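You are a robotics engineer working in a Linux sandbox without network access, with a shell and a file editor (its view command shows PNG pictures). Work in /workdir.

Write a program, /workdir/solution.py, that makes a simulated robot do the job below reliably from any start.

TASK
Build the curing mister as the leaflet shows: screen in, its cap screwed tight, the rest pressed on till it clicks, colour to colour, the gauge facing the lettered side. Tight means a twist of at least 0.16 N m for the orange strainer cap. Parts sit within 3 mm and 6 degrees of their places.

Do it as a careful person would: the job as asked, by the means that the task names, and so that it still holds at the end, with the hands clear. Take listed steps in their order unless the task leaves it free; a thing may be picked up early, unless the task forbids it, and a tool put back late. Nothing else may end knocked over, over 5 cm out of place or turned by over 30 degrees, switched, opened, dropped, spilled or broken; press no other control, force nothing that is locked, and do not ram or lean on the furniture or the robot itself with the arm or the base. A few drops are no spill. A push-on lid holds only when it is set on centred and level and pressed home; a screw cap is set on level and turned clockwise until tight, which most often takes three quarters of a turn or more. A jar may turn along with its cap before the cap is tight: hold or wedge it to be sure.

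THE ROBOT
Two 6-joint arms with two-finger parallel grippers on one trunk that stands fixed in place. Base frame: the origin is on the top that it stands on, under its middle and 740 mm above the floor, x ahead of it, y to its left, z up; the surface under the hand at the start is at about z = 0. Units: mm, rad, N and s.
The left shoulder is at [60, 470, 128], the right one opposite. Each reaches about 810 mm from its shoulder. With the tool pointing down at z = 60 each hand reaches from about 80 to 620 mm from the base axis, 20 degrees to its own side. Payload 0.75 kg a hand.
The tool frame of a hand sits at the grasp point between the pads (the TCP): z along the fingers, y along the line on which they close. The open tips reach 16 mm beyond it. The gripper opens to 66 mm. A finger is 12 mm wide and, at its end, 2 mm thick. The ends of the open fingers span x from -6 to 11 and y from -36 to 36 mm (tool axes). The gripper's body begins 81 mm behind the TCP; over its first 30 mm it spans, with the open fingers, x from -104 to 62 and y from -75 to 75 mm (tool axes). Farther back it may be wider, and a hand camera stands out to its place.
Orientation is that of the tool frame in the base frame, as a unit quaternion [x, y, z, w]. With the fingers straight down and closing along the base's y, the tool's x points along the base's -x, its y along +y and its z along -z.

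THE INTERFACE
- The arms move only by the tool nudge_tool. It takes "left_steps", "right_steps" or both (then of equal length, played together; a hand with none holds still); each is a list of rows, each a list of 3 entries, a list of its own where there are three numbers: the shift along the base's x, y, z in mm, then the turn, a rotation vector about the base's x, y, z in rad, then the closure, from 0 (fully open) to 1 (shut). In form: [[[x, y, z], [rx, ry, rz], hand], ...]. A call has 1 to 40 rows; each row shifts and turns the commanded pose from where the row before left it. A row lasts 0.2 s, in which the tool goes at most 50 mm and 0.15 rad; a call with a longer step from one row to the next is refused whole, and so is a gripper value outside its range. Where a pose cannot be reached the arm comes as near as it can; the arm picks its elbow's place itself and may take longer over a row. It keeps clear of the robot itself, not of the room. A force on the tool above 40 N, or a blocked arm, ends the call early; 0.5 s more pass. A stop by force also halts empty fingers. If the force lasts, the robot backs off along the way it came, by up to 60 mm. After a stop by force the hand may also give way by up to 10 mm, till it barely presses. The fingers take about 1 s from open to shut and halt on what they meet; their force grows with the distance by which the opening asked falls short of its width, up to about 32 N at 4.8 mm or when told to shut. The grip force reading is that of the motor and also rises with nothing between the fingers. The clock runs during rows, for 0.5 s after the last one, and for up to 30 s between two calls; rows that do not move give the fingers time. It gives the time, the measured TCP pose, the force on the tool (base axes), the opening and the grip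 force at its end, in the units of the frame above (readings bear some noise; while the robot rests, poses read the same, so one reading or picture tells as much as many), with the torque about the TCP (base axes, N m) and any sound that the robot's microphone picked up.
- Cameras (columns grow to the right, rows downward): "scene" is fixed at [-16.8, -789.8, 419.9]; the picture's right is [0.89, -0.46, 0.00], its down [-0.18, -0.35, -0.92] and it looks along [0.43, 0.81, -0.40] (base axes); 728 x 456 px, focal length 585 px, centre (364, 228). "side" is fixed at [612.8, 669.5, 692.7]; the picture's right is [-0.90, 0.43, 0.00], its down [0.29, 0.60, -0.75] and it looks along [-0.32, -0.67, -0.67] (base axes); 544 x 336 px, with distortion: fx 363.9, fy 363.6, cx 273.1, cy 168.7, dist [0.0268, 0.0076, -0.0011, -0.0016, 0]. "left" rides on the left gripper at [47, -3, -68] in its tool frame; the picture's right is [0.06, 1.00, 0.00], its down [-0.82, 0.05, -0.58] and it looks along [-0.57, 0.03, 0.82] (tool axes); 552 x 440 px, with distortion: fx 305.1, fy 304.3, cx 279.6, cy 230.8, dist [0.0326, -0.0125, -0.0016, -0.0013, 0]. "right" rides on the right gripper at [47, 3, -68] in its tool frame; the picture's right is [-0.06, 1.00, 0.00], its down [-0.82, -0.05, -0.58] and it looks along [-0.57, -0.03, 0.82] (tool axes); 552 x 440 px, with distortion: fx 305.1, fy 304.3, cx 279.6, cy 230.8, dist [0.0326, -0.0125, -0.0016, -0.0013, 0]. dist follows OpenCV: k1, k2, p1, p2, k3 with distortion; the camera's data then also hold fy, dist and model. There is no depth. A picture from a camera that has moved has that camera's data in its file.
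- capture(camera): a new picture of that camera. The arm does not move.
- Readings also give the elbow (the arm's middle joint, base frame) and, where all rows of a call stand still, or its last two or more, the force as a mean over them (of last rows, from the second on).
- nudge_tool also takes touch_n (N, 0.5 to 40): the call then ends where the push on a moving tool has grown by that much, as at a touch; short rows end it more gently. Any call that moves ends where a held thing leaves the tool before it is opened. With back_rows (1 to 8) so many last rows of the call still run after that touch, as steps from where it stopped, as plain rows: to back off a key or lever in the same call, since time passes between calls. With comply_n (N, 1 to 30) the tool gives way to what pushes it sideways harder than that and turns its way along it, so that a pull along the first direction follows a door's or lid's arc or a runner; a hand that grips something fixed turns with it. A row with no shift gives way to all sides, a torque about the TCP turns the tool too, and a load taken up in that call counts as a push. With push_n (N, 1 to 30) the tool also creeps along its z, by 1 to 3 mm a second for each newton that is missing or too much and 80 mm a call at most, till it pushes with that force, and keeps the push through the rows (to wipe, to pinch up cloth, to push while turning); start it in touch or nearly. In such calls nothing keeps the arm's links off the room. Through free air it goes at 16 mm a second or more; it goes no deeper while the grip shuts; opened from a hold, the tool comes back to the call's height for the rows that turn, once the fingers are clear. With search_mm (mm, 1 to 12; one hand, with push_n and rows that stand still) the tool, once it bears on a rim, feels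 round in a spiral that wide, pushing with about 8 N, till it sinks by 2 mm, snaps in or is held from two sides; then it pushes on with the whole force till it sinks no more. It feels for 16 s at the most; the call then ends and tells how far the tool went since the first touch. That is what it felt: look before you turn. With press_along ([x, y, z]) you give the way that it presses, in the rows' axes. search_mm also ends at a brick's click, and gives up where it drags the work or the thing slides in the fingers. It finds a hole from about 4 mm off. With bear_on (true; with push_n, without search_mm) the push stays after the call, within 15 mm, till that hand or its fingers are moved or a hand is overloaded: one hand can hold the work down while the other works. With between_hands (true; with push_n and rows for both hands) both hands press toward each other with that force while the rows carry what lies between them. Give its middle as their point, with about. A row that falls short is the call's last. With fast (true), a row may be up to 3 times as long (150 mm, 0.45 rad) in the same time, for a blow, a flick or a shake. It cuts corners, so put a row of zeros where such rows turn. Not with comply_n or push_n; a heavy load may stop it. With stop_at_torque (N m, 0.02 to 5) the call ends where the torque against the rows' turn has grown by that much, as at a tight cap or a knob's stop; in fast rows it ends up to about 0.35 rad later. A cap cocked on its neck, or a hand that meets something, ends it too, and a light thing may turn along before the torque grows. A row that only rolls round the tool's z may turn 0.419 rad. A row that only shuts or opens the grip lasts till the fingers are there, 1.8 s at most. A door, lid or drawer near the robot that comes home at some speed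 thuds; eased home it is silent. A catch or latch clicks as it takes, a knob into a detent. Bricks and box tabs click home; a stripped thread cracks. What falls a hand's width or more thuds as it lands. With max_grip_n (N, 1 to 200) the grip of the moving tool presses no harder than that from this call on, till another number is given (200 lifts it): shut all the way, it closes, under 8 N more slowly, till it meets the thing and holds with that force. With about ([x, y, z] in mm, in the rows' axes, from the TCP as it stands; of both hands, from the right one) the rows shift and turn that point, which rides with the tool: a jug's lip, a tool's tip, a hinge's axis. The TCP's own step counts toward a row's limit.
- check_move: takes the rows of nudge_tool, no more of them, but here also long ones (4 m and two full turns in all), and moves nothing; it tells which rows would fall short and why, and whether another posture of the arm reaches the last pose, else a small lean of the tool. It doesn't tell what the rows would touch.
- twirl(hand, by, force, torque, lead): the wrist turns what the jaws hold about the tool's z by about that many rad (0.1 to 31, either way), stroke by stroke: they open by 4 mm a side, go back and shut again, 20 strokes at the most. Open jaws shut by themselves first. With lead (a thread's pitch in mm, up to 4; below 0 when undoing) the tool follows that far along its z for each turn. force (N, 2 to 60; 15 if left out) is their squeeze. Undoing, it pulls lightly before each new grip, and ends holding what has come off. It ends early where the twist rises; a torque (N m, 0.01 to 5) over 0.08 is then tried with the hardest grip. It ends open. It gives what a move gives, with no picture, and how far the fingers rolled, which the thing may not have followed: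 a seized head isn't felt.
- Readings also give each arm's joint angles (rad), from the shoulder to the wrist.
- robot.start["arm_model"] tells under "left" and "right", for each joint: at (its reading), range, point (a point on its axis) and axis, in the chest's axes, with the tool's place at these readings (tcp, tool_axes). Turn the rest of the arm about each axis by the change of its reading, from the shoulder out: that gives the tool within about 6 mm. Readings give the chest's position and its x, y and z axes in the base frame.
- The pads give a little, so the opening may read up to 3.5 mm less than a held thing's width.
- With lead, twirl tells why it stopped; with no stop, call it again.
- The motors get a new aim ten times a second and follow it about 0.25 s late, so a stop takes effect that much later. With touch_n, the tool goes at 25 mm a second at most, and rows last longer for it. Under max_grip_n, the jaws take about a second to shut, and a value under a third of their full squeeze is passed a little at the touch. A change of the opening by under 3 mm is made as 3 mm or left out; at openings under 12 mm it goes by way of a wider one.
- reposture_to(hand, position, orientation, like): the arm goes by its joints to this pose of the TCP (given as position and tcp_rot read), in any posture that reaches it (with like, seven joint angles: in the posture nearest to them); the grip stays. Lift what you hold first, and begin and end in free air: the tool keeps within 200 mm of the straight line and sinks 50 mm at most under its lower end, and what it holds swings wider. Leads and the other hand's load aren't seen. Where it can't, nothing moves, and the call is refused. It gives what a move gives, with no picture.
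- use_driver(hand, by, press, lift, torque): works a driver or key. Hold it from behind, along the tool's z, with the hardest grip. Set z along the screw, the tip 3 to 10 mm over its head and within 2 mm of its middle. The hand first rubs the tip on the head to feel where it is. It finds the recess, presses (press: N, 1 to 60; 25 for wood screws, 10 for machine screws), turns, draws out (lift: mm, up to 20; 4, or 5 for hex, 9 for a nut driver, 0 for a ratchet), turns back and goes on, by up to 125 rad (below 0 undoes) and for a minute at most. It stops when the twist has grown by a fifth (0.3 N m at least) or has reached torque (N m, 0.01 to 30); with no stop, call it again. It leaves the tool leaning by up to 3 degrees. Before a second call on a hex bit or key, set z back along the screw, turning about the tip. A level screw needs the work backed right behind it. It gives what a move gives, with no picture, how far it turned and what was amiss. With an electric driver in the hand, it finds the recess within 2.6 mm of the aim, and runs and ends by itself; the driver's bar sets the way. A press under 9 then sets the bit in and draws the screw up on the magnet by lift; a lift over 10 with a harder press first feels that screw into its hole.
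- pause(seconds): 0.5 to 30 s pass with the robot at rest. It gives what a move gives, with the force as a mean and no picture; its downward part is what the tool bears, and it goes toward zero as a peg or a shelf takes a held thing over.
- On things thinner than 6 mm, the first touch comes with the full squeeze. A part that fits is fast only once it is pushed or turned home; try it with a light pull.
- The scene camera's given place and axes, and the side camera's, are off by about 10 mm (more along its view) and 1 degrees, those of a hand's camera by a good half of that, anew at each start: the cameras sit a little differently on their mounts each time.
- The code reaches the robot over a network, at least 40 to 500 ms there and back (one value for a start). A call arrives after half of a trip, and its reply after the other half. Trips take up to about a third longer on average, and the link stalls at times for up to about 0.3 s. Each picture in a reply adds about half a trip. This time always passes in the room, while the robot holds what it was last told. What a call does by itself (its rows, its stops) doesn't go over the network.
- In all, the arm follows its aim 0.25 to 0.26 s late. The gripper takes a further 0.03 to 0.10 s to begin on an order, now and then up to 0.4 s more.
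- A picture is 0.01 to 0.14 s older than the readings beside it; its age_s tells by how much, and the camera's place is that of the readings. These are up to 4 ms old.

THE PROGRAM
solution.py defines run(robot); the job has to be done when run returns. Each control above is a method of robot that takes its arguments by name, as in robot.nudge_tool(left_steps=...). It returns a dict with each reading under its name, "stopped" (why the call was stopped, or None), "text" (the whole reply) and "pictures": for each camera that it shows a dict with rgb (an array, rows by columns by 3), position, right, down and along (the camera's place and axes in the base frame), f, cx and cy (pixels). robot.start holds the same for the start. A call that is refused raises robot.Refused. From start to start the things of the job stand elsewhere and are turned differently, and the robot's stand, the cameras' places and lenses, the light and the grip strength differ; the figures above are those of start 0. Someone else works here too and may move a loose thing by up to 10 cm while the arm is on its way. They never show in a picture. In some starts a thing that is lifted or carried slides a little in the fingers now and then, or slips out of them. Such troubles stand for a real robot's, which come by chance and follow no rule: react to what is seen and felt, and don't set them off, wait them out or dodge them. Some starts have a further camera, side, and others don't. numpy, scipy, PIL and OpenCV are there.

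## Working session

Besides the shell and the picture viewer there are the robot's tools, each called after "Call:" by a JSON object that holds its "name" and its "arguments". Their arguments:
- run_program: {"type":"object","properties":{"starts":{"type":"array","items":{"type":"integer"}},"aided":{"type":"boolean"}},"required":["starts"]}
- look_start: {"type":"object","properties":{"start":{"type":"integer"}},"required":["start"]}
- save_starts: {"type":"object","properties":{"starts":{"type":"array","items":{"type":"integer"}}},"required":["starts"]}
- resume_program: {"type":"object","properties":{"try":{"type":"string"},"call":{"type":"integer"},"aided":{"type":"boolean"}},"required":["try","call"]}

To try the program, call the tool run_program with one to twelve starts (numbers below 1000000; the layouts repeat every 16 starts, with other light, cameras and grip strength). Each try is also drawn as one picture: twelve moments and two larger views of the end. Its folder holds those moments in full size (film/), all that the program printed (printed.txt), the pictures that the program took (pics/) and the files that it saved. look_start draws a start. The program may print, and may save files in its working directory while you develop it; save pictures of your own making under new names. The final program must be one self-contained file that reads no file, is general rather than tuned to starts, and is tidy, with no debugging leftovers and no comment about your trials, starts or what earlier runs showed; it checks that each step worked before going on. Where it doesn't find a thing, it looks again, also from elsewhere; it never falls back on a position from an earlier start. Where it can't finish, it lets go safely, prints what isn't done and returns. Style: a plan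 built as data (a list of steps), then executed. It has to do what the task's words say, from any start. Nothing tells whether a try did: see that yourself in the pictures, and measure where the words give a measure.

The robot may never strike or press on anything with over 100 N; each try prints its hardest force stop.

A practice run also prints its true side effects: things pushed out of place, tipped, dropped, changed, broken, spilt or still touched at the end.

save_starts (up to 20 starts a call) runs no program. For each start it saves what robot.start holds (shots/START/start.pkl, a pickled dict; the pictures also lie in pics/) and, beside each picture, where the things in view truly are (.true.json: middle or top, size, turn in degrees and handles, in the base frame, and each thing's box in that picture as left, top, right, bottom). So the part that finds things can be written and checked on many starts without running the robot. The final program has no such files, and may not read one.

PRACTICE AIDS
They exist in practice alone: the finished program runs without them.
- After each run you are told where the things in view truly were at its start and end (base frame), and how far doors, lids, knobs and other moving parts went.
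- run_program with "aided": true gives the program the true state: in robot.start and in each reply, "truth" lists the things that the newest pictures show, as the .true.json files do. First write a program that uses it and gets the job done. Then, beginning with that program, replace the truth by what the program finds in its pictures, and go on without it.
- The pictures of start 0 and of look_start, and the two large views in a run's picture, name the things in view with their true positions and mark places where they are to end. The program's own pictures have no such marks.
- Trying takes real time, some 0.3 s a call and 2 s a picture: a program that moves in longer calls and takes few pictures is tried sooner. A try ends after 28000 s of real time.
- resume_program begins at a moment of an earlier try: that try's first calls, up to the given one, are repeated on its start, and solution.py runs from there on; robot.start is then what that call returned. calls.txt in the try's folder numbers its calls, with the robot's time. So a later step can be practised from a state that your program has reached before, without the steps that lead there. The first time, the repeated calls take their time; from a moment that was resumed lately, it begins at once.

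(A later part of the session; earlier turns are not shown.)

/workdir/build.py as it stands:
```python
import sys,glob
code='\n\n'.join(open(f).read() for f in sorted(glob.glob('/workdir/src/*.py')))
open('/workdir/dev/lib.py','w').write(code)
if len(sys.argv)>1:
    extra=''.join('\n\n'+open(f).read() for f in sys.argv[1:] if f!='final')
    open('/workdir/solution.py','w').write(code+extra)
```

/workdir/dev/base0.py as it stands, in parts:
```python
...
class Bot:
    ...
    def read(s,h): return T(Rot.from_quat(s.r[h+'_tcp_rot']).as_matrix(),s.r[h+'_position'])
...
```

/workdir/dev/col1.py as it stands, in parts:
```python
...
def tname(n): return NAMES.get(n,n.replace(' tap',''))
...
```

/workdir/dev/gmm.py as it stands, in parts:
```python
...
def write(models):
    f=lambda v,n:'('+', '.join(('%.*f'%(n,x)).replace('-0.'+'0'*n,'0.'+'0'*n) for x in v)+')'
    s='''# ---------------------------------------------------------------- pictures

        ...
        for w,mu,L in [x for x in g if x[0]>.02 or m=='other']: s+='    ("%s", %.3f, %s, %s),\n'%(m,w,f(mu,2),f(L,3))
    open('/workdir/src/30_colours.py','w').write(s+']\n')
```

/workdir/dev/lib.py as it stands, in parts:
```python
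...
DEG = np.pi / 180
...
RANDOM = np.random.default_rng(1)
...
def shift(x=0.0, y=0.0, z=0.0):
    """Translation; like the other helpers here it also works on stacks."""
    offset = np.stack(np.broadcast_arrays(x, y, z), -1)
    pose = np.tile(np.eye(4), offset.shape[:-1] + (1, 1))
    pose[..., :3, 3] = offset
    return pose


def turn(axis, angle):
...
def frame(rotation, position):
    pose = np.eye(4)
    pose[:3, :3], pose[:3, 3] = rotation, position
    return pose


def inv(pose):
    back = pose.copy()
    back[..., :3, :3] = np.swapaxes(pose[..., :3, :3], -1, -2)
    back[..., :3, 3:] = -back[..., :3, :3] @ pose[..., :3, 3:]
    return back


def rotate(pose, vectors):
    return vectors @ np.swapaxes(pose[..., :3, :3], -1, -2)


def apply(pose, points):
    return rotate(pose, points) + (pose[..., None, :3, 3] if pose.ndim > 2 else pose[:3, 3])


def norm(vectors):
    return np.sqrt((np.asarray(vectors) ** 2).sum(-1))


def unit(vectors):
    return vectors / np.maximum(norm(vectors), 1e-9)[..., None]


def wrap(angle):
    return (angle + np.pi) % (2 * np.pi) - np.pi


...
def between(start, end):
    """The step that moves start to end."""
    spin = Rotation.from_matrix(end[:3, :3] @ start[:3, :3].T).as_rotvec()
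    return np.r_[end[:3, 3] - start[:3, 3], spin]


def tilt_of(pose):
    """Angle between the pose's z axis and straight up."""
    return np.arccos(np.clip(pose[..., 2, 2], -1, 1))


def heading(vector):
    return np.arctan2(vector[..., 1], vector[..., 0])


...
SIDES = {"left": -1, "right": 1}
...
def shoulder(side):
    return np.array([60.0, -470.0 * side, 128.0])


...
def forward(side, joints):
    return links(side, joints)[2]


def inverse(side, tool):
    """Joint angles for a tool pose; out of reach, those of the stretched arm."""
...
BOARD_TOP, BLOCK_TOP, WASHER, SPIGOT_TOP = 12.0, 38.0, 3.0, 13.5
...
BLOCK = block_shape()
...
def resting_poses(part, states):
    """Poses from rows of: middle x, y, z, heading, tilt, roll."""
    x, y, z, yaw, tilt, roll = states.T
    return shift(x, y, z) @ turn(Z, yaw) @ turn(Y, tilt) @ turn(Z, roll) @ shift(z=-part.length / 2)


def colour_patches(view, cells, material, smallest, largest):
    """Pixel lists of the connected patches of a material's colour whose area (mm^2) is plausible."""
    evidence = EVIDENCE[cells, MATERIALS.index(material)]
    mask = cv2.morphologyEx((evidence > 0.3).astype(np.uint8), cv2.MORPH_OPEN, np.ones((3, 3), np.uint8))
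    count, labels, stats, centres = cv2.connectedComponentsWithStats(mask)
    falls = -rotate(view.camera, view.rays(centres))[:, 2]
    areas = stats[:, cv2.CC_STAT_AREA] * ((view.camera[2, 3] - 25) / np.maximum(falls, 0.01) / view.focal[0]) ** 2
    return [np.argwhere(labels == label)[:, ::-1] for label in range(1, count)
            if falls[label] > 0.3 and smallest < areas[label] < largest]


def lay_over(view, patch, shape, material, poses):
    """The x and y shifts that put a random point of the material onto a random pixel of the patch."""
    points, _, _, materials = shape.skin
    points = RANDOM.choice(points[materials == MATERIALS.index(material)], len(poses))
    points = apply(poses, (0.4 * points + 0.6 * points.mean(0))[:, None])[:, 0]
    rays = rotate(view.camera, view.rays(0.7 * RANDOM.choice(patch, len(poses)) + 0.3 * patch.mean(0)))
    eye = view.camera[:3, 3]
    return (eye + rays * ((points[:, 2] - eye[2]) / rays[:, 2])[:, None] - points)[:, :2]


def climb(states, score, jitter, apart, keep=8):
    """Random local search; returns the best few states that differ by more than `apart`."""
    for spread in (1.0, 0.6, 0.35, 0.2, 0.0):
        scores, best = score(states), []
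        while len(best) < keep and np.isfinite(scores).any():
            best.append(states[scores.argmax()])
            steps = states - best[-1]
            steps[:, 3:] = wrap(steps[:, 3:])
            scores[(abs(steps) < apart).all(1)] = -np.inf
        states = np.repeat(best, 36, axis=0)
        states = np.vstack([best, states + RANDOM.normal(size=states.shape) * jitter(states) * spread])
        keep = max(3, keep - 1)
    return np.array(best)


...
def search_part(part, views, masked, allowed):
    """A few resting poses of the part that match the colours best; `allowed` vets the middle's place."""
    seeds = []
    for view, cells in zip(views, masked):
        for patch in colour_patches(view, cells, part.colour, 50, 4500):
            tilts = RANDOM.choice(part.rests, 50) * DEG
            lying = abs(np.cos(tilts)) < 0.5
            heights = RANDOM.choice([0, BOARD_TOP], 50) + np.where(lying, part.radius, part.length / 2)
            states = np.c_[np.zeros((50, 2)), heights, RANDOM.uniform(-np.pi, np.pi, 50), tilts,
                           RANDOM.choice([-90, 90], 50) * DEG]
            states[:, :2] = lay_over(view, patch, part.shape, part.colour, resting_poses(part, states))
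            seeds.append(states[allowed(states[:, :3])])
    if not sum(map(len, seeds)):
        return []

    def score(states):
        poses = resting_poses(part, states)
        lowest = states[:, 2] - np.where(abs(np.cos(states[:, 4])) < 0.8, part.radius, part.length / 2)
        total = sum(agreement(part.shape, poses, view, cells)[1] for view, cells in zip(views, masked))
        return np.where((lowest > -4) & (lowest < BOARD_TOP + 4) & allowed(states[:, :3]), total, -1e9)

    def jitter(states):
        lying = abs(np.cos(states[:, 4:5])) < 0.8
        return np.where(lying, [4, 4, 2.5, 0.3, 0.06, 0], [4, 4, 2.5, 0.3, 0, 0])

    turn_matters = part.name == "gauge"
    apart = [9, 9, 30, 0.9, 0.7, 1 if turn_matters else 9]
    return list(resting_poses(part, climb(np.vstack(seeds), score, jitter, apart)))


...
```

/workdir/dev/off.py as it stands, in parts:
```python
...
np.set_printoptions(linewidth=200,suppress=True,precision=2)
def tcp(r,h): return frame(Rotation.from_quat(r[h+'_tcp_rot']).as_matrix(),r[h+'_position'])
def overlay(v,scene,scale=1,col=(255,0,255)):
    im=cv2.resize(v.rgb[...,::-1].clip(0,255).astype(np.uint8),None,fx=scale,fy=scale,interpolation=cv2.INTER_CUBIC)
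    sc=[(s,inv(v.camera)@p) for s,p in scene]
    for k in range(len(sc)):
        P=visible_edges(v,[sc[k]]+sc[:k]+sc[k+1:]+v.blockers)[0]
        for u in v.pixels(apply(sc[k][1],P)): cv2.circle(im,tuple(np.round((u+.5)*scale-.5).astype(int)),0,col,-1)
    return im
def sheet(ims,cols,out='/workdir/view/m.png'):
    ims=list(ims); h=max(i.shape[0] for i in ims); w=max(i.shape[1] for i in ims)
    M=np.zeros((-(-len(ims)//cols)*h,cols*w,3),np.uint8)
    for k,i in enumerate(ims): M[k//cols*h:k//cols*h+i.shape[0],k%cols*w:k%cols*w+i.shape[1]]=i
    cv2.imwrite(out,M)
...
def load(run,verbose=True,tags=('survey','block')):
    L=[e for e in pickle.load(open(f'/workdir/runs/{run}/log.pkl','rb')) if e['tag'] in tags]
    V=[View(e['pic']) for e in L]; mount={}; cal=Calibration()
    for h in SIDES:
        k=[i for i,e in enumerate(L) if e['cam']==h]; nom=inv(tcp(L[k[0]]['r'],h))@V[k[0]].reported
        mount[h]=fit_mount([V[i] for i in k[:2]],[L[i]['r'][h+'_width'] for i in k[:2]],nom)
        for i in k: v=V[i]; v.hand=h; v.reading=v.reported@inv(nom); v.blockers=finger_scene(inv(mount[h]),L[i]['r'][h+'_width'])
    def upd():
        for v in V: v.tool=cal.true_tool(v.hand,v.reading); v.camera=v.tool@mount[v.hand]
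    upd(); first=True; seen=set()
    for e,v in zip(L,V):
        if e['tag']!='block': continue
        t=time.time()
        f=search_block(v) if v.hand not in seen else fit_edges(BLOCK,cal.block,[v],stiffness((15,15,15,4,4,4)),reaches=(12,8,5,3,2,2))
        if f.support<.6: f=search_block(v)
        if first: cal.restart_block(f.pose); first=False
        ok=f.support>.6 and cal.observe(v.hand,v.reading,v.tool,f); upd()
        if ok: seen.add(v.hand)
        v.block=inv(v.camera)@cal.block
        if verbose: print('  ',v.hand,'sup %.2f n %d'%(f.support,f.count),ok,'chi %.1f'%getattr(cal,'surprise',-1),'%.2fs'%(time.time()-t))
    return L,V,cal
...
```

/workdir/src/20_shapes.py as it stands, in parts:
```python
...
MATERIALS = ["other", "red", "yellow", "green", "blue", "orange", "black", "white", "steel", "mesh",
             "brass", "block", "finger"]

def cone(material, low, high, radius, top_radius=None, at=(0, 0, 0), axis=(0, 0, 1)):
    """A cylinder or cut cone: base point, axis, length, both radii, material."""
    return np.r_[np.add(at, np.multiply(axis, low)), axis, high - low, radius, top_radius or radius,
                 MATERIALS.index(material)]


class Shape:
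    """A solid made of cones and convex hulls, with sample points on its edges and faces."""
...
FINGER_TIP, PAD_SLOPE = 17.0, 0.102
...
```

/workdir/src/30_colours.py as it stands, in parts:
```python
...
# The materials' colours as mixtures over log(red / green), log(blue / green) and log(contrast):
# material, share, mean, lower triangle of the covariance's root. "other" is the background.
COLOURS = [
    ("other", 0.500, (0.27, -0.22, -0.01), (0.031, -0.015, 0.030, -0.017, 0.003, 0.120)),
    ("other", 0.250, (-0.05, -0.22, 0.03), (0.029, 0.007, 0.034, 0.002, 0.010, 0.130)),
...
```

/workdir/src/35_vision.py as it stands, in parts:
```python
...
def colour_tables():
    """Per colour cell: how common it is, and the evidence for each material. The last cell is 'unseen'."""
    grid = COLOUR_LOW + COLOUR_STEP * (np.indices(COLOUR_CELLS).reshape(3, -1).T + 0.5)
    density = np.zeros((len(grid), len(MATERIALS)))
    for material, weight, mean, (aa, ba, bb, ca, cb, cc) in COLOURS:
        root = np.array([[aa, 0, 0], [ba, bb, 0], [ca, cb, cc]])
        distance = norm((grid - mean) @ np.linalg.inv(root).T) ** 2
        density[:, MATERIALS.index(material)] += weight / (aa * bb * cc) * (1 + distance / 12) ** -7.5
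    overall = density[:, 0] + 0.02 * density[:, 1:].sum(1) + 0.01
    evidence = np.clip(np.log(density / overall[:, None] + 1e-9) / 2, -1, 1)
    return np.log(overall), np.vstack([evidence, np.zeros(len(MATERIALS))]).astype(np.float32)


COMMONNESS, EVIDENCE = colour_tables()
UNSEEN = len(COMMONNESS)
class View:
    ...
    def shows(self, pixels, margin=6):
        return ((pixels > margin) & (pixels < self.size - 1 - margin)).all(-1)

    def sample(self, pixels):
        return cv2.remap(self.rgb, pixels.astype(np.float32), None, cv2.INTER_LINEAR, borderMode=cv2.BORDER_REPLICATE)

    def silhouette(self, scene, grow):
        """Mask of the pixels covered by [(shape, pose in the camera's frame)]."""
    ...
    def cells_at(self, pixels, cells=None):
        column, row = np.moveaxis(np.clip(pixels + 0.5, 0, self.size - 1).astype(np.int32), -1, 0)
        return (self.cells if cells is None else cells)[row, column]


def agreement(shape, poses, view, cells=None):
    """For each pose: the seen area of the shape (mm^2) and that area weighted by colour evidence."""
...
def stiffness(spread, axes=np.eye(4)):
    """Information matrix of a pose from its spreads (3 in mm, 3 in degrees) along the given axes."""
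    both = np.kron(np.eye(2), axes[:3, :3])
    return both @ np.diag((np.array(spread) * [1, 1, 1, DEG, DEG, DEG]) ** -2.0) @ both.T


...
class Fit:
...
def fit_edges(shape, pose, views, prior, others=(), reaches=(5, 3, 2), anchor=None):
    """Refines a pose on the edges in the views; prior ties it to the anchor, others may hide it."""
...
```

View /workdir/view/m.png

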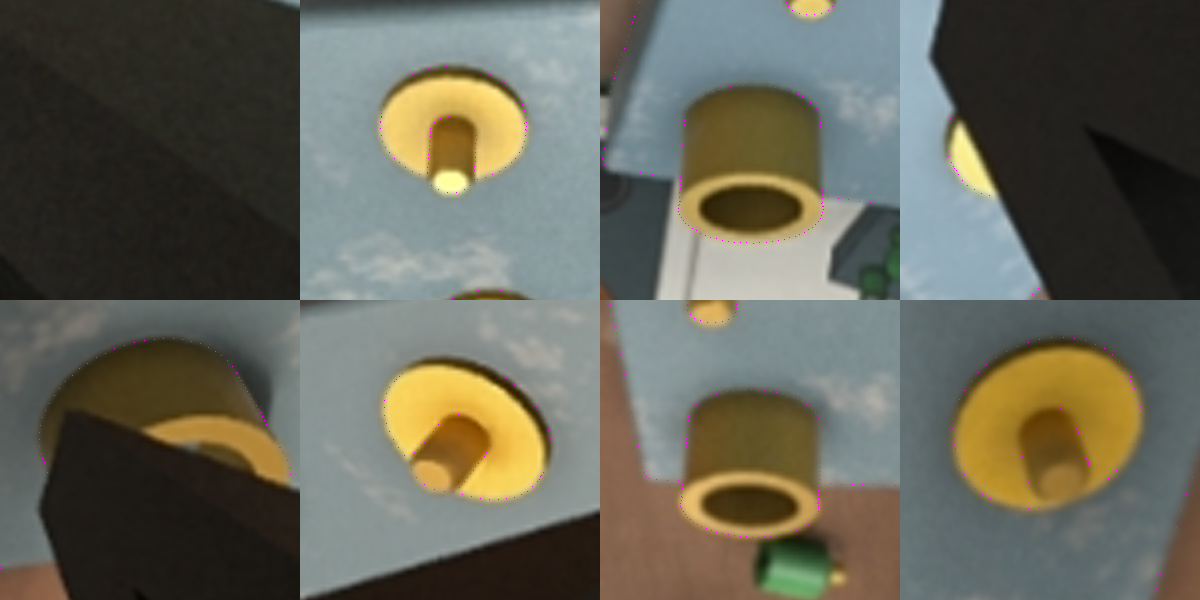

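```bash
cd /workdir
cat > dev/t_j.py <<'EOF'
from off import *
for run in ('008_start0','008_start21','009_start10'):
    L=pickle.load(open(f'/workdir/runs/{run}/log.pkl','rb'))
    for h in SIDES:
        E=[e['r'] for e in L if e['cam']==h]
        if not E: continue
        q=np.array([np.delete(r[h+'_joint angles'],2) for r in E]); d=np.array([between(forward(SIDES[h],a),tcp(r,h)) for a,r in zip(q,E)]); d[:,3:]/=DEG
        dq=(np.array([inverse(SIDES[h],tcp(r,h)) for r in E])-q)/DEG
        print(run,h,'pose',d.mean(0),d.std(0),'dq',dq.mean(0),dq.std(0))
    print(E[0]['chest position'],E[0]['chest axes'])
print(pickle.load(open('/workdir/shots/0/start.pkl','rb'))['arm_model']['right'])
EOF
cd dev; python3 t_j.py; head -c 900 ../runs/009_start10/calls.txt
```

```text
008_start0 left pose [-0.09  0.   -0.09 -0.02  0.03  0.01] [0.21 0.14 0.39 0.06 0.08 0.06] dq [-0.   -0.01  0.04  0.05 -0.01 -0.  ] [0.04 0.04 0.05 0.07 0.06 0.08]
008_start0 right pose [-0.02  0.02 -0.03 -0.01 -0.03 -0.05] [0.21 0.13 0.18 0.04 0.08 0.09] dq [ 0.01 -0.    0.01 -0.03 -0.02  0.06] [0.03 0.04 0.06 0.06 0.08 0.08]
[0.0, -0.2, 128.1] [[1.0, 0.0, 0.0], [0.0, 1.0, 0.0], [0.0, 0.0, 1.0]]
008_start21 left pose [ 0.07  0.05 -0.   -0.03 -0.01  0.01] [0.3  0.27 0.28 0.05 0.06 0.06] dq [-0.   -0.03  0.04  0.01 -0.04  0.01] [0.07 0.03 0.06 0.06 0.04 0.09]
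008_start21 right pose [ 0.15  0.03 -0.11  0.01 -0.02 -0.06] [0.19 0.23 0.22 0.05 0.08 0.08] dq [-0.    0.01  0.01 -0.01 -0.04  0.06] [0.03 0.03 0.06 0.05 0.06 0.09]
[-0.2, -0.1, 128.1] [[1.0, 0.0, 0.0], [0.0, 1.0, 0.0], [0.0, 0.0, 1.0]]
009_start10 right pose [-0.01  0.11 -0.01  0.05 -0.   -0.06] [0.25 0.26 0.24 0.06 0.06 0.06] dq [ 0.01 -0.    0.02  0.   -0.06  0.07] [0.05 0.04 0.06 0.11 0.07 0.12]
[-0.0, -0.1, 128.1] [[1.0, 0.0, 0.0], [0.0, 1.0, 0.0], [0.0, 0.0, 1.0]]
{'at': [0.87825, 0.14853, 0.0, 1.28718, 0.0014, 1.71618, 0.87441], 'range': [[-3.05433, 3.05433], [-1.81514, 1.22173], [0.0, 0.0], [0.03491, 3.10669], [-3.05433, 3.05433], [-1.8326, 2.19911], [-3.05433, 3.05433]], 'point': [[60.0, -470.0, -48.0], [60.0, -470.0, 0.0], [60.0, -470.0, 0.0], [126.0, -390.5, 287.9], [252.5, -238.0, 314.8], [315.8, -161.7, 328.3], [315.0, -162.4, 223.6]], 'axis': [[0.0, 0.0, 1.0], [-0.7696, 0.6385, 0.0], [0.0, 0.0, 0.0], [-0.7696, 0.6385, 0.0], [0.6327, 0.7626, 0.1346], [-0.7698, 0.6383, 0.0013], [-0.0077, -0.0072, -0.9999]], 'slides': [False, False, False, False, False, False, False], 'tcp': [314.3, -163.1, 128.6], 'tool_axes': [[-1.0, -0.0032, 0.0069], [-0.0032, 1.0, -0.0072], [-0.0069, -0.0072, -1.0]]}
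1 3.4 s nudge_tool
2 5.5 s nudge_tool
3 8.6 s nudge_tool
4 8.9 s capture
5 12.1 s nudge_tool
6 12.4 s capture
7 16.7 s nudge_tool
8 17.0 s capture
9 20.1 s nudge_tool
10 20.4 s capture
11 24.2 s nudge_tool
12 25.4 s nudge_tool
13 28.6 s nudge_tool
14 28.8 s capture
15 32.0 s nudge_tool
16 32.3 s capture
17 33.9 s nudge_tool
18 36.9 s nudge_tool
19 38.3 s nudge_tool
20 39.7 s nudge_tool
21 41.1 s nudge_tool
22 41.4 s capture
23 43.8 s nudge_tool
24 45.0 s nudge_tool
25 46.2 s nudge_tool
26 47.6 s nudge_tool
27 49.1 s nudge_tool
28 50.5 s nudge_tool
29 51.9 s nudge_tool
30 52.2 s capture
31 53.9 s nudge_tool
32 54.2 s capture
33 56.2 s nudge_tool
34 56.5 s capture
35 59.3 s nudge_tool
36 60.7 s nudge_tool
37 61.0 s capture
38 63.1 s nudge_tool
39 64.2 s nudge_tool
40 65.5 s nudge_tool
41 66.7 s nudge_tool
42 68.0 s nudge_tool
43 69.2 s nudge_tool
44 70.4 s nudge_tool
45 71.6 s nudge_tool
4
```

```bash
cd /workdir; cat > src/25_parts.py <<'EOF'
# ---------------------------------------------------------------- the board, the block and the parts

BOARD_TOP, BOARD_HALF = 12.0, np.array([165, 420])
PEGS = [(62, y) for y in (-365, -295, -225, 235, 320)]
BLOCK_TOP, BLOCK_HALF, WASHER, SPIGOT_LENGTH = 37.0, np.array([150, 55]), 3.0, 10.5
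WELL, WELL_TOP = (-116, 24), 22.0
SPIGOTS = {"gauge": (-46, 30, 4.9, "steel"), "drain cap": (-119, -36, 3.9, "black"), "hose tail": (-51, -31, 4.9, "blue"),
           "red riser": (14, 30, 4.9, "red"), "yellow riser": (67, 30, 4.9, "yellow"), "green riser": (120, 30, 4.9, "green"),
           "red knob": (14, -31, 3.9, "red"), "yellow knob": (67, -31, 3.9, "yellow"), "green knob": (120, -31, 3.9, "green")}


def slab(half, profile):
    return [(sx * (half[0] - inset), sy * (half[1] - inset), z) for sx in (-1, 1) for sy in (-1, 1) for inset, z in profile]


def block_shape(fitted=()):
    """The block and the parts on it. The origin is the middle of the top face; the lettered side faces -y."""
    cones = [cone("brass", 0, WELL_TOP, 16.4, at=WELL + (0,))]
    hulls = [("block", slab(BLOCK_HALF, ((2, 0), (0, -2), (0, -23.5), (1.5, -25))))]
    for x, y, radius, colour in SPIGOTS.values():
        cones.append(cone("brass", WASHER, WASHER + SPIGOT_LENGTH, radius, at=(x, y, 0)))
        if colour == "steel":
            hulls.append((colour, [(x + 12.4 * np.cos(a), y + 12.4 * np.sin(a), z)
                                   for a in np.arange(6) * 60 * DEG for z in (0, WASHER)]))
        else:
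            cones.append(cone(colour, 0, WASHER, 12.45, at=(x, y, 0)))
    for part in fitted:
        cones += list(part.shape.cones + np.r_[part.seat, np.zeros(7)])
    return Shape(cones, hulls, edge_step=2.2, face_step=7.0)


BOARD = Shape([cone("wood", 0, 12, 4.5, at=peg + (0,)) for peg in PEGS],
              [("wood", slab(BOARD_HALF, ((1, 0), (0, -1), (0, -BOARD_TOP))))], edge_step=4.0, face_step=18.0)


@dataclass(eq=False)
class Part:
    """seat: where its origin belongs on the block; entry: how far above that it first meets its spigot or well.

    grips: (height, radius) of the places to hold it; lying: its tilt when it lies; bore: its socket's radius.
    """
    name: str
    shape: Shape
    colours: tuple
    length: float
    grips: tuple
    seat: tuple
    entry: float = SPIGOT_LENGTH
    lying: float = 90 * DEG
    bore: float = 0.0
    round: bool = True
    reversible: bool = False
    pose: np.ndarray = None
    fitted: bool = False

    def middle(self, pose=None):
        pose = self.pose if pose is None else pose
        return pose[..., :3, 3] + pose[..., :3, 2] * self.length / 2


def make_parts():
    """All the parts by name, those that are hardest to mistake first."""
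    def on_spigot(name, height=0.0):
        return SPIGOTS[name][:2] + (WASHER + height,)

    risers, knobs, nozzles = [], [], []
    for colour, length in (("red", 78), ("yellow", 103), ("green", 128)):
        riser = [cone(colour, 0, 17.5, 10.5), cone("white", 17.5, length - 14.5, 6.9),
                 cone("white", length - 14.5, length - 10, 8.6), cone("brass", length - 10, length, 3.9)]
        knob = [cone(colour, 0, 12.4, 9.6), cone(colour, 12.4, 15.4, 9.6, 14.4), cone(colour, 15.4, 25.8, 14.4),
                cone(colour, 25.8, 27, 14.4, 12.5)]
        nozzle = [cone(colour, 0, 18.8, 9.5), cone(colour, 18.8, 23, 9.5, 5), cone("brass", 23, 28, 3.8)]
        risers.append(Part(colour + " riser", Shape(riser, face_step=5.0), (colour,), length, ((11, 10.5),),
                           on_spigot(colour + " riser"), lying=91.5 * DEG))
        knobs.append(Part(colour + " knob", Shape(knob), (colour,), 27, ((20.5, 14.4), (16.5, 14.4)),
                          on_spigot(colour + " knob"), lying=93 * DEG))
        nozzles.append(Part(colour + " nozzle", Shape(nozzle, face_step=3.5), (colour,), 28, ((11, 9.5),),
                            on_spigot(colour + " riser", length - 10), entry=10))
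    dial = dict(at=(0, 0, 40), axis=(0, 1, 0))
    gauge = [cone("steel", 0, 17.8, 10.5), cone("steel", 17.8, 21, 4.1), cone("black", -8.9, 8.9, 20, **dial),
             cone("white", -9.1, -8.9, 17.5, **dial)]
    screen = [cone("white", 0, 4, 11.5), cone("mesh", 4, 38, 10.9), cone("white", 38, 42, 11.5)]
    others = [Part("strainer cap", Shape([cone("orange", 0, 40, 20.9), cone("orange", 40, 42, 20.9, 18.5)], face_step=6.0),
                   ("orange",), 42, ((30, 20.9),), WELL + (6,), entry=WELL_TOP - 6, bore=17),
              Part("gauge", Shape(gauge, face_step=5.0), ("black", "steel"), 60, ((40, 20), (40, 8.9)),
                   on_spigot("gauge"), lying=92 * DEG, round=False),
              Part("hose tail", Shape([cone("blue", 0, 17.6, 10.5), cone("blue", 17.6, 46, 7.7, 6.5)]), ("blue",), 46,
                   ((11, 10.5),), on_spigot("hose tail"), lying=97 * DEG),
              Part("screen", Shape(screen), ("white", "mesh"), 42, ((32, 11),), WELL + (2,), entry=WELL_TOP - 2, reversible=True),
              Part("drain cap", Shape([cone("black", 0, 19.2, 9.45), cone("black", 19.2, 20, 9.45, 8.2)], face_step=3.0),
                   ("black",), 20, ((11, 9.45),), on_spigot("drain cap"), bore=4.3)]
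    return {part.name: part for part in risers + knobs + nozzles + others}
EOF
python3 - <<'EOF'
import re
p='/workdir/src/20_shapes.py'; s=open(p).read()
s=s.replace('''             "brass", "block", "finger"]''','''             "brass", "block", "wood", "finger"]''')
open(p,'w').write(s)
p='/workdir/src/30_colours.py'; s=open(p).read()
s=s.replace('("other", 0.500, (0.27','("wood", 0.500, (0.27').replace('"other" is the background.','"wood" and "other" are the background.')
open(p,'w').write(s)
p='/workdir/src/35_vision.py'; s=open(p).read()
s=s.replace('''    overall = density[:, 0] + 0.02 * density[:, 1:].sum(1) + 0.01
    evidence = np.clip(np.log(density / overall[:, None] + 1e-9) / 2, -1, 1)
''','''    shares = np.where(np.isin(MATERIALS, ["other", "wood"]), 1, 0.02).astype(np.float32)
    overall = density @ shares + 0.01
    evidence = np.clip(np.log(density / (overall[:, None] - density * (shares == 1)) + 1e-9) / 2, -1, 1)
''').replace("density = np.zeros((len(grid), len(MATERIALS)))","density = np.zeros((len(grid), len(MATERIALS)), np.float32)")
s=s.replace("np.vstack([evidence, np.zeros(len(MATERIALS))]).astype(np.float32)","np.pad(evidence, ((0, 1), (0, 0)))")
open(p,'w').write(s)
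EOF
cat > src/38_room.py <<'EOF'
# ---------------------------------------------------------------- the room, as obstacles

def solid(pose, half, radius=0.0):
    """A box with these half sizes, widened in x and y by a radius; without width that is a cylinder."""
    return np.r_[inv(pose)[:3].ravel(), half, radius]


def frame_along(axis, position):
    across = unit(np.cross([0.3, 0.5, 0.81], axis))
    return frame(np.c_[across, np.cross(axis, across), axis], position)


def cylinders(shape, pose):
    """Solids that enclose the shape's cones."""
    return [solid(pose @ frame_along(piece[3:6], piece[:3] + piece[3:6] * piece[6] / 2), (0, 0, piece[6] / 2), piece[7:9].max())
            for piece in shape.cones]


def distances(solids, points):
    """Signed distance from each point to each solid."""
    solids = solids.astype(np.float32)
    x, y, z = (abs(points.astype(np.float32) @ solids[:, 4 * i:4 * i + 3].T + solids[:, 4 * i + 3]) - solids[:, 12 + i]
               for i in range(3))
    across = np.hypot(np.maximum(x, 0), np.maximum(y, 0)) + np.minimum(np.maximum(x, y), 0) - solids[:, 15]
    return np.hypot(np.maximum(across, 0), np.maximum(z, 0)) + np.minimum(np.maximum(across, z), 0)


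def clearance(solids, centres, radii, enough=30.0):
    """For each set of spheres, its distance from the solids, counted up to `enough`."""
    solids, least = np.array(solids), np.full(len(centres), enough)
    for group in np.array_split(np.arange(len(radii)), -(-len(radii) // 8)):
        points = centres[:, group]
        middle = points.mean(1)
        extent = (norm(points - middle[:, None]) + radii[group]).max(1)
        near = distances(solids, middle) < (extent + least)[:, None]
        for index in np.nonzero(near.any(0))[0]:
            rows = near[:, index]
            gaps = distances(solids[index:index + 1], points[rows].reshape(-1, 3)).reshape(-1, len(group)) - radii[group]
            least[rows] = np.minimum(least[rows], gaps.min(1))
    return least


def gripper_spheres(width):
    """Rows of centre and radius in the tool frame: the fingers, and the rest with some margin."""
    fingers, rest = [], [(53, 0, -82, 15), (38, 0, -97, 15), (20, 0, -85, 17), (-20, 0, -85, 17), (-7, 0, -120, 40),
                         (-7, 0, -155, 42), (0, 0, -195, 44), (0, 0, -225, 42), (-50, 0, -122, 21)]
    for side in (-1, 1):
        for back in (1.2, 5, 10, 17, 26, 37, 50):
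            radius = min(10, 1 + 0.22 * back)
            fingers += [(x, side * (width / 2 + PAD_SLOPE * back + radius), FINGER_TIP - back, radius)
                        for x in np.linspace(-2.5 - 0.365 * back + 0.7 * radius, 7.4 + 0.22 * back - 0.7 * radius, 3)]
        rest += [(x, side * (width / 2 + 18), -62, 16) for x in (-13, 12)] + [(-97, side * 10, -122, 21), (-75, side * 10, -110, 21)]
        rest += [(x, side * y, -85, 19) for x in (-8, 8) for y in (14, 39, 64)]
    return np.array(fingers), np.array(rest, float)


def shape_spheres(shape, pose):
    """Spheres that roughly fill the shape."""
    rows = []
    for piece in shape.cones:
        radius, length = piece[7:9].max(), piece[6]
        inset = min(0.6 * radius, length / 2)
        for height in np.linspace(inset, length - inset, int((length - 2 * inset) / radius + 1.9)) if length > 5 else ():
            rows.append([*apply(pose, piece[:3] + piece[3:6] * height), radius])
    return np.array(rows)


class Room:
    """What is known of the things on the table."""

    def __init__(self, calibration):
        self.calibration, self.parts = calibration, make_parts()
        self.board, self.assembly = None, block_shape()

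    @property
    def block(self):
        return self.calibration.block

    def seat(self, part, block=None):
        return (self.block if block is None else block) @ shift(*part.seat)

    def set_fitted(self, part, fitted):
        part.fitted, part.pose = fitted, None
        self.assembly = block_shape([other for other in self.parts.values() if other.fitted])

    def loose(self, but=None):
        return [part for part in self.parts.values() if part.pose is not None and part is not but]

    def scene(self, near, but=None):
        """The things that can hide what is at a point."""
        return [(self.assembly, self.block)] * bool(norm(self.block[:3, 3] - near) < 300) + [
            (part.shape, part.pose) for part in self.loose(but) if norm(part.middle() - near) < 60 + part.length]

    def solids(self, but=None):
        """The table, the robot's fixed parts and all that has been found."""
        found = [solid(shift(z=-50), (3000, 3000, 50)), solid(shift(z=50), (0, 0, 55), 55), solid(shift(-20, 20, 400), (0, 0, 400), 65)]
        for side in SIDES.values():
            foot = shift(*shoulder(side)[:2])
            found += [solid(foot, (0, 0, 22), 108), solid(foot, (0, 0, 330), 75)]
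        if self.board is None:
            return found + [solid(shift(450), (350, 600, 140)), solid(shift(700), (130, 400, 310))]
        leaflet = self.board @ shift(180, 0, -BOARD_TOP) @ turn(Y, 30 * DEG) @ shift(40, 0, 150)
        found += [solid(self.board @ shift(z=-BOARD_TOP), (*BOARD_HALF, BOARD_TOP)), solid(leaflet, (43, 218, 165)),
                  solid(self.board @ shift(450), (70, 2000, 2000)), solid(self.block @ shift(z=-13), (*BLOCK_HALF, 13))]
        found += cylinders(BOARD, self.board) + cylinders(self.assembly, self.block)
        return found + [piece for part in self.loose(but) for piece in cylinders(part.shape, part.pose)]

    def beyond_board(self, points):
        """How far the points are outside the board's outline; negative inside."""
        return (abs(apply(inv(self.board), points)[..., :2]) - BOARD_HALF).max(-1)

    def beyond_block(self, points):
        return (abs(apply(inv(self.block), points)[..., :2]) - BLOCK_HALF).max(-1)

    def ground(self, points):
        return np.where(self.beyond_block(points) < 0, BLOCK_TOP, BOARD_TOP * (self.beyond_board(points) < 0))

    def gap(self, part, poses):
        """How far the part hovers over what it would rest on."""
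        cones = part.shape.cones
        ends = apply(poses, np.vstack([cones[:, :3] + cones[:, 3:6] * cones[:, 6:7] * share for share in (0, 0.5, 1)]))
        radii = np.r_[cones[:, 7], cones[:, 7:9].mean(1), cones[:, 8]]
        slants = np.tile(norm(rotate(poses, cones[:, 3:6])[..., :2]), 3)
        return (ends[..., 2] - radii * slants - self.ground(ends)).min(-1)

    def in_work_area(self, points):
        """True around the board, off the robot's feet and the leaflet."""
        x, y = np.moveaxis(apply(inv(self.board), points)[..., :2], -1, 0)
        feet = np.minimum(*[norm(points[..., :2] - shoulder(side)[:2]) for side in SIDES.values()])
        return ((self.beyond_board(points) < 190) & (feet > 105) & (norm(points[..., :2]) > 50)
                & ~((x > 182) & (abs(y) < 212)))
EOF
cat > src/40_search.py <<'EOF'
# ---------------------------------------------------------------- finding things in pictures

def resting_poses(part, states):
    """Poses from rows of: middle x, y, z, heading, tilt, roll."""
    x, y, z, yaw, tilt, roll = states.T
    return shift(x, y, z) @ turn(Z, yaw) @ turn(Y, tilt) @ turn(Z, roll) @ shift(z=-part.length / 2)


def level_poses(states):
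    return shift(*states.T[:3]) @ turn(Z, states[:, 3])


def colour_patches(view, cells, material, smallest, largest):
    """Pixel lists of the connected patches of a material's colour whose area (mm^2) is plausible."""
    evidence = EVIDENCE[cells, MATERIALS.index(material)]
    mask = cv2.morphologyEx((evidence > 0.3).astype(np.uint8), cv2.MORPH_OPEN, np.ones((3, 3), np.uint8))
    count, labels, stats, centres = cv2.connectedComponentsWithStats(mask)
    falls = -rotate(view.camera, view.rays(centres))[:, 2]
    areas = stats[:, cv2.CC_STAT_AREA] * ((view.camera[2, 3] - 25) / np.maximum(falls, 0.01) / view.focal[0]) ** 2
    return [np.argwhere(labels[top:top + height, left:left + width] == label)[:, ::-1] + [left, top]
            for label, (left, top, width, height, _) in enumerate(stats)
            if label and falls[label] > 0.3 and smallest < areas[label] < largest]


def lay_over(view, patch, shape, material, poses):
    """The x and y shifts that put a random point of the material onto a random pixel of the patch."""
    points, _, _, materials = shape.skin
    points = RANDOM.choice(points[materials == MATERIALS.index(material)], len(poses))
    points = apply(poses, (0.6 * points + 0.4 * points.mean(0))[:, None])[:, 0]
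    rays = rotate(view.camera, view.rays(0.7 * RANDOM.choice(patch, len(poses)) + 0.3 * patch.mean(0)))
    eye = view.camera[:3, 3]
    return (eye + rays * ((points[:, 2] - eye[2]) / rays[:, 2])[:, None] - points)[:, :2]


def climb(states, score, jitter, apart, keep=8, least=3):
    """Random local search; returns the best few states that differ by more than `apart`."""
    for spread in (1.0, 0.6, 0.35, 0.2, 0.0):
        scores, best = score(states), []
        while len(best) < keep and np.isfinite(scores).any():
            best.append(states[scores.argmax()])
            steps = states - best[-1]
            steps[:, 3:] = wrap(steps[:, 3:])
            scores[(abs(steps) < apart).all(1)] = -np.inf
        states = np.repeat(best, 30, axis=0)
        states = np.vstack([best, states + RANDOM.normal(size=states.shape) * jitter(states) * spread])
        keep = max(least, keep - 1)
    return np.array(best)


def search_block(shape, view):
    """The best fit of the block anywhere in the view."""
    seeds = []
    for patch in sorted(colour_patches(view, view.cells, "block", 1500, 1e5), key=len)[-3:]:
        states = np.c_[np.zeros((200, 2)), np.full(200, BLOCK_TOP), RANDOM.uniform(-np.pi, np.pi, 200)]
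        states[:, :2] = lay_over(view, patch, shape, "block", level_poses(states))
        seeds.append(states)
    if not seeds:
        return Fit(np.eye(4), np.zeros((6, 6)), 0.0, 0)
    best = climb(np.vstack(seeds), lambda states: agreement(shape, level_poses(states), view)[1],
                 lambda states: np.array([14, 14, 0, 0.12]), [25, 25, 1, 0.4], keep=7)
    guesses = [pose @ turn(Z, angle) for pose in level_poses(best)[:2] for angle in (0, np.pi)]
    return max((fit_edges(shape, guess, [view], stiffness((15, 15, 15, 4, 4, 4)), (), (12, 8, 5, 3, 2, 2))
                for guess in guesses), key=lambda fit: fit.support * np.sqrt(fit.count))


def search_board(views, block, assembly):
    """The fit of the board that lies under the block, with its pegs on the far side."""
    masked = [without(view, [(assembly, block)], 3) for view in views]
    states = np.r_[block[:2, 3], BOARD_TOP, 0] + RANDOM.uniform(-1, 1, (150, 4)) * [120, 250, 0, 0.15]
    best = climb(states, lambda states: sum(agreement(BOARD, level_poses(states), *seen)[1] for seen in zip(views, masked)),
                 lambda states: np.array([25, 40, 0, 0.05]), [20, 20, 1, 0.1], keep=3, least=1)
    return fit_edges(BOARD, level_poses(best)[0], views, stiffness((20, 20, 0.01, 0.001, 0.001, 3)), [(assembly, block)], (20, 12, 8, 5))


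def without(view, scene, grow, cells=None):
    """The view's colour cells, less those that the scene explains."""
    mask = view.silhouette([(shape, inv(view.camera) @ pose) for shape, pose in scene], grow)
    return np.where(mask, UNSEEN, view.cells if cells is None else cells)


def halo(part, poses, view, cells):
    """Evidence for the part's colour just outside of it, which speaks for a larger thing."""
    points, normals, areas, materials = (values[::2] for values in part.shape.skin)
    poses = inv(view.camera) @ poses
    points, normals = apply(poses, points + 3.5 * normals), rotate(poses, normals)
    sideways = abs((points * normals).sum(-1)) < 0.3 * norm(points)
    evidence = EVIDENCE[view.cells_at(view.pixels(points), cells), materials]
    return (2 * areas * sideways * np.maximum(evidence, 0)).sum(-1)


def search_part(room, part, views, masked, allowed):
    """A few resting poses of the part that match the colours best; `allowed` vets the middle's place."""
    seeds = []
    for view, cells in zip(views, masked):
        for colour in part.colours:
            for patch in colour_patches(view, cells, colour, 45, 6000):
                tilts = RANDOM.choice([0, np.pi, part.lying], 60, p=[0.17, 0.08, 0.75])
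                states = np.c_[np.zeros((60, 2)), np.full(60, 20.0), RANDOM.uniform(-np.pi, np.pi, 60), tilts,
                               RANDOM.choice([-90, 90], 60) * DEG]
                for _ in range(2):
                    states[:, :2] += lay_over(view, patch, part.shape, colour, resting_poses(part, states))
                    if not allowed(states[:, :3]).any():
                        break
                    states[:, 2] -= room.gap(part, resting_poses(part, states))
                seeds.append(states[allowed(states[:, :3])])
    if not sum(map(len, seeds)):
        return []

    def score(states):
        poses, total = resting_poses(part, states), np.zeros(len(states))
        for view, cells in zip(views, masked):
            shown = view.shows(view.pixels(apply(inv(view.camera), states[:, :3])), -20)
            total[shown] += agreement(part.shape, poses[shown], view, cells)[1] - halo(part, poses[shown], view, cells)
        return np.where(allowed(states[:, :3]), total - 0.1 * abs(total) * (room.gap(part, poses) / 4) ** 2, -1e9)

    def jitter(states):
        return np.where(abs(np.cos(states[:, 4:5])) < 0.8, [4, 4, 2.5, 0.3, 0.08, 0], [4, 4, 2.5, 0.3, 0, 0])

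    best = climb(np.vstack(seeds), score, jitter, [9, 9, 30, 0.9, 0.7, 9 if part.round else 1], keep=9, least=5)
    return list(resting_poses(part, best[allowed(best[:, :3])]))


def turned_over(part, pose):
    return pose @ shift(z=part.length) @ turn(Y, np.pi)


def socket_shows(part, pose, views):
    """Positive where the end at the part's origin shows a dark bore, negative where it is plainly closed."""
    angles = np.linspace(0, 2 * np.pi, 24, endpoint=False)
    ring = np.c_[np.cos(angles), np.sin(angles), np.zeros(24)]
    circles, total = np.array([0.55 * part.bore * ring, (part.bore + part.grips[0][1]) / 2 * ring]), 0.0
    for view in views:
        seen = inv(view.camera) @ pose
        facing, pixels = unit(seen[:3, 3]) @ seen[:3, 2], view.pixels(apply(seen, circles))
        if facing > 0.3 and (view.cells_at(pixels) != UNSEEN).all():
            inside, around = np.log(np.median(view.sample(pixels).mean(2), axis=1) + 8)
            total += (facing - 0.2) * min(around - inside - 0.13, 0.2)
    return total


def resting_prior(part, pose):
    """How firmly a fit is tied to the pose in which the part rests."""
    if abs(pose[2, 2]) > 0.8:
        return stiffness((5, 5, 2, 0.5, 0.5, 30))
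    return stiffness((5, 5, 2, 0.5, 4, 20), turn(Z, heading(pose[:, 2])))


def locate(room, parts, views, allowed, together):
    """Finds the parts in the views, largest first, and notes their poses; the edges of `together` views count."""
    masked = [without(view, [(room.assembly, room.block)], 4) for view in views]
    for part in [part for part in room.parts.values() if part in parts or part.pose is not None]:
        if part in parts:
            part.pose, best = None, 0.0
            for guess in search_part(room, part, views, masked, lambda points: allowed(part, points)):
                seen = [agreement(part.shape, guess, *pair) for pair in zip(views, masked)]
                worth = [area / norm(view.camera[:3, 3] - guess[:3, 3]) ** 2 for view, (area, _) in zip(views, seen)]
                chosen = [views[index] for index in np.argsort(worth)[-together:] if worth[index] > 0]
                fit = fit_edges(part.shape, guess, chosen, resting_prior(part, guess), room.scene(guess[:3, 3]), (7, 4, 2))
                area, colour = np.sum(seen, axis=0)
                merit = fit.support * min(1, fit.count / 40) * (0.6 + 0.4 * colour / max(area, 1))
                if merit > max(best, 0.42):
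                    part.pose, best = fit.pose, merit
            part.merit = best
            if part.pose is not None and part.bore:
                part.pose = max((part.pose, turned_over(part, part.pose)), key=lambda pose: socket_shows(part, pose, views) + 0.01 * pose[2, 2])
        if part.pose is not None:
            masked = [without(view, [(part.shape, part.pose)], 4, cells) for view, cells in zip(views, masked)]
EOF
python3 - <<'EOF'
p='/workdir/dev/off.py'; s=open(p).read()
s=s.replace("search_block(v)","search_block(BLOCK,v)").replace("def tcp(r,h)","BLOCK=block_shape()\ndef tcp(r,h)")
open(p,'w').write(s)
EOF
cat > dev/t_loc.py <<'EOF'
from off import *
from col1 import tname
import os
ims=[]
for run in sorted(glob.glob('/workdir/runs/008*')):
    run=run.split('/')[-1]
    if len(sys.argv)>1 and run[9:] not in sys.argv[1:]: continue
    L,V,cal=load(run,False); truth={tname(x['name']):x for e in L for x in e['truth']}; room=Room(cal); t0=time.time()
    f=search_board(V,cal.block,room.assembly); room.board=f.pose; t1=time.time(); off=np.r_[(cal.block[:3,3]-truth['mister block']['centre'])[:2],0]
    locate(room,list(room.parts.values()),V,lambda p,x:room.in_work_area(x),1)
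    out=[]
    for n,p in room.parts.items():
        t=truth[n]
        if p.pose is None: out.append('%s MISSING'%n); continue
        e=p.middle()-t['centre']-off; dt=tilt_of(p.pose)/DEG-t['tilt']
        if p.reversible: dt=min(abs(dt),abs(180-tilt_of(p.pose)/DEG-t['tilt']))
        if norm(e)>9 or abs(dt)>12 or p.merit<.55: out.append('%s e%s dt%d m%.2f'%(n,e.round(),dt,p.merit))
    print(run[9:],'board',f.pose[:2,3]-truth['mister ware board']['centre'][:2]-off[:2],'%.1f %.2f'%(heading(f.pose[:,0])/DEG,f.support),'%.1fs %.1fs'%(t1-t0,time.time()-t1),out,flush=True)
    if len(sys.argv)>1:
        for e,v in zip(L,V):
            if e['tag']=='survey': ims.append(overlay(v,[(BOARD,room.board)]+[(p.shape,p.pose) for p in room.loose()]))
if ims: sheet(ims,4)
EOF
python3 build.py; cd dev; OMP_NUM_THREADS=1 python3 t_loc.py
```

```text
0 board [0.41 0.24] 0.3 0.55 0.7s 7.5s ['red knob e[-0. -0.  4.] dt104 m0.65', 'hose tail e[-2.  1. -1.] dt-15 m0.85', 'drain cap MISSING']
17 board [0.4  0.37] 0.5 0.59 0.7s 7.1s ['red knob e[ 8. -1. -4.] dt109 m0.52', 'yellow nozzle e[-1.  1.  1.] dt89 m0.61']
18 board [1.04 0.38] -0.1 0.69 0.7s 7.4s ['red knob MISSING', 'yellow knob e[ 1. -2. -2.] dt106 m0.59']
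19 board [1.6 1.4] -0.0 0.50 0.7s 8.2s ['yellow nozzle e[3. 4. 4.] dt-89 m0.70', 'drain cap e[ 3. -2. -0.] dt74 m0.46']
20 board [ 0.29 -0.52] -0.6 0.71 0.7s 6.4s ['red knob e[-1. -0. -3.] dt0 m0.45', 'green knob e[-3. -1. -1.] dt0 m0.48', 'screen MISSING']
21 board [-0.38 -0.29] -0.3 0.57 0.6s 7.1s ['red knob e[ 1. -1.  2.] dt0 m0.55']
22 board [0.78 0.29] 0.1 0.85 0.6s 7.0s ['drain cap e[1. 1. 0.] dt89 m0.49']
25 board [-0.07 -0.75] 0.1 0.72 0.6s 7.7s ['yellow knob e[-2. -2. -1.] dt102 m0.73', 'green knob MISSING']
27 board [0.22 0.05] 0.4 0.78 0.6s 6.0s ['red riser MISSING', 'yellow nozzle e[12. -0. -3.] dt10 m0.86', 'screen MISSING']
28 board [-0.15  0.87] 0.5 0.69 0.6s 6.8s ['red riser e[0. 1. 0.] dt0 m0.46', 'red knob e[ 1. -1. -1.] dt0 m0.52', 'green nozzle e[10.  4. -0.] dt4 m0.82']
30 board [ 0.16 -0.33] 0.2 0.81 0.6s 5.9s []
31 board [0.11 0.16] 0.3 0.50 0.6s 5.2s ['red riser e[10.  1. -2.] dt2 m0.74', 'yellow knob MISSING', 'green knob MISSING', 'red nozzle e[ 9.  3. -1.] dt1 m0.86']
```

```bash
cd /workdir/dev; cat > t_loc2.py <<'EOF'
from off import *
from col1 import tname
ims=[]
for arg in sys.argv[1:]:
    s,*names=arg.split(':'); L,V,cal=load('008_start'+s,False); truth={tname(x['name']):x for e in L for x in e['truth']}; room=Room(cal); room.board=search_board(V,cal.block,room.assembly).pose
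    locate(room,list(room.parts.values()),V,lambda p,x:room.in_work_area(x),1); off=np.r_[(cal.block[:3,3]-truth['mister block']['centre'])[:2],0]
    for n in names:
        n=n.replace('_',' '); p=room.parts[n]; c=truth[n]['centre']+off; print(s,n,truth[n]['centre'],truth[n]['tilt'],p.merit)
        vs=[v for v in V if v.shows(v.pixels(apply(inv(v.camera),c)),10) and v.cells_at(v.pixels(apply(inv(v.camera),c)))!=UNSEEN]
        vs=sorted(vs,key=lambda v:norm(v.camera[:3,3]-c))[:2]
        for v in vs:
            u=(v.pixels(apply(inv(v.camera),c))*3).astype(int); im=np.pad(overlay(v,[(q.shape,q.pose) for q in room.loose()],3),((100,100),(100,100),(0,0)))
            ims.append(label(im[u[1]:u[1]+200,u[0]:u[0]+200],'%s %s %d'%(s,n,norm(v.camera[:3,3]-c))))
sheet(ims,8)
EOF
OMP_NUM_THREADS=1 python3 t_loc2.py 20:red_knob:green_knob:screen 0:red_knob:hose_tail:drain_cap 27:red_riser:screen 31:yellow_knob:green_knob 19:drain_cap:yellow_nozzle
```

```text
20 red knob [249.0, -260.0, 26.0] 0 0.7060657494825071
20 green knob [314.0, -291.0, 26.0] 0 0.5682137423287033
20 screen [156.0, 221.0, 11.0] 90 0.0
0 red knob [195.0, -386.0, 14.0] 0 0.8112929458823421
0 hose tail [509.0, 308.0, 22.0] 97 0.8342955953301094
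0 drain cap [161.0, 304.0, 10.0] 0 0.0
27 red riser [499.0, -365.0, 20.0] 74 0.503547202694791
27 screen [158.0, 197.0, 11.0] 90 0.0
31 yellow knob [122.0, -202.0, 14.0] 94 0.44772536746946395
31 green knob [271.0, -417.0, 14.0] 180 0.0
19 drain cap [171.0, 288.0, 10.0] 0 0.46060592788683763
19 yellow nozzle [500.0, -185.0, 22.0] 90 0.6825383939071782
```

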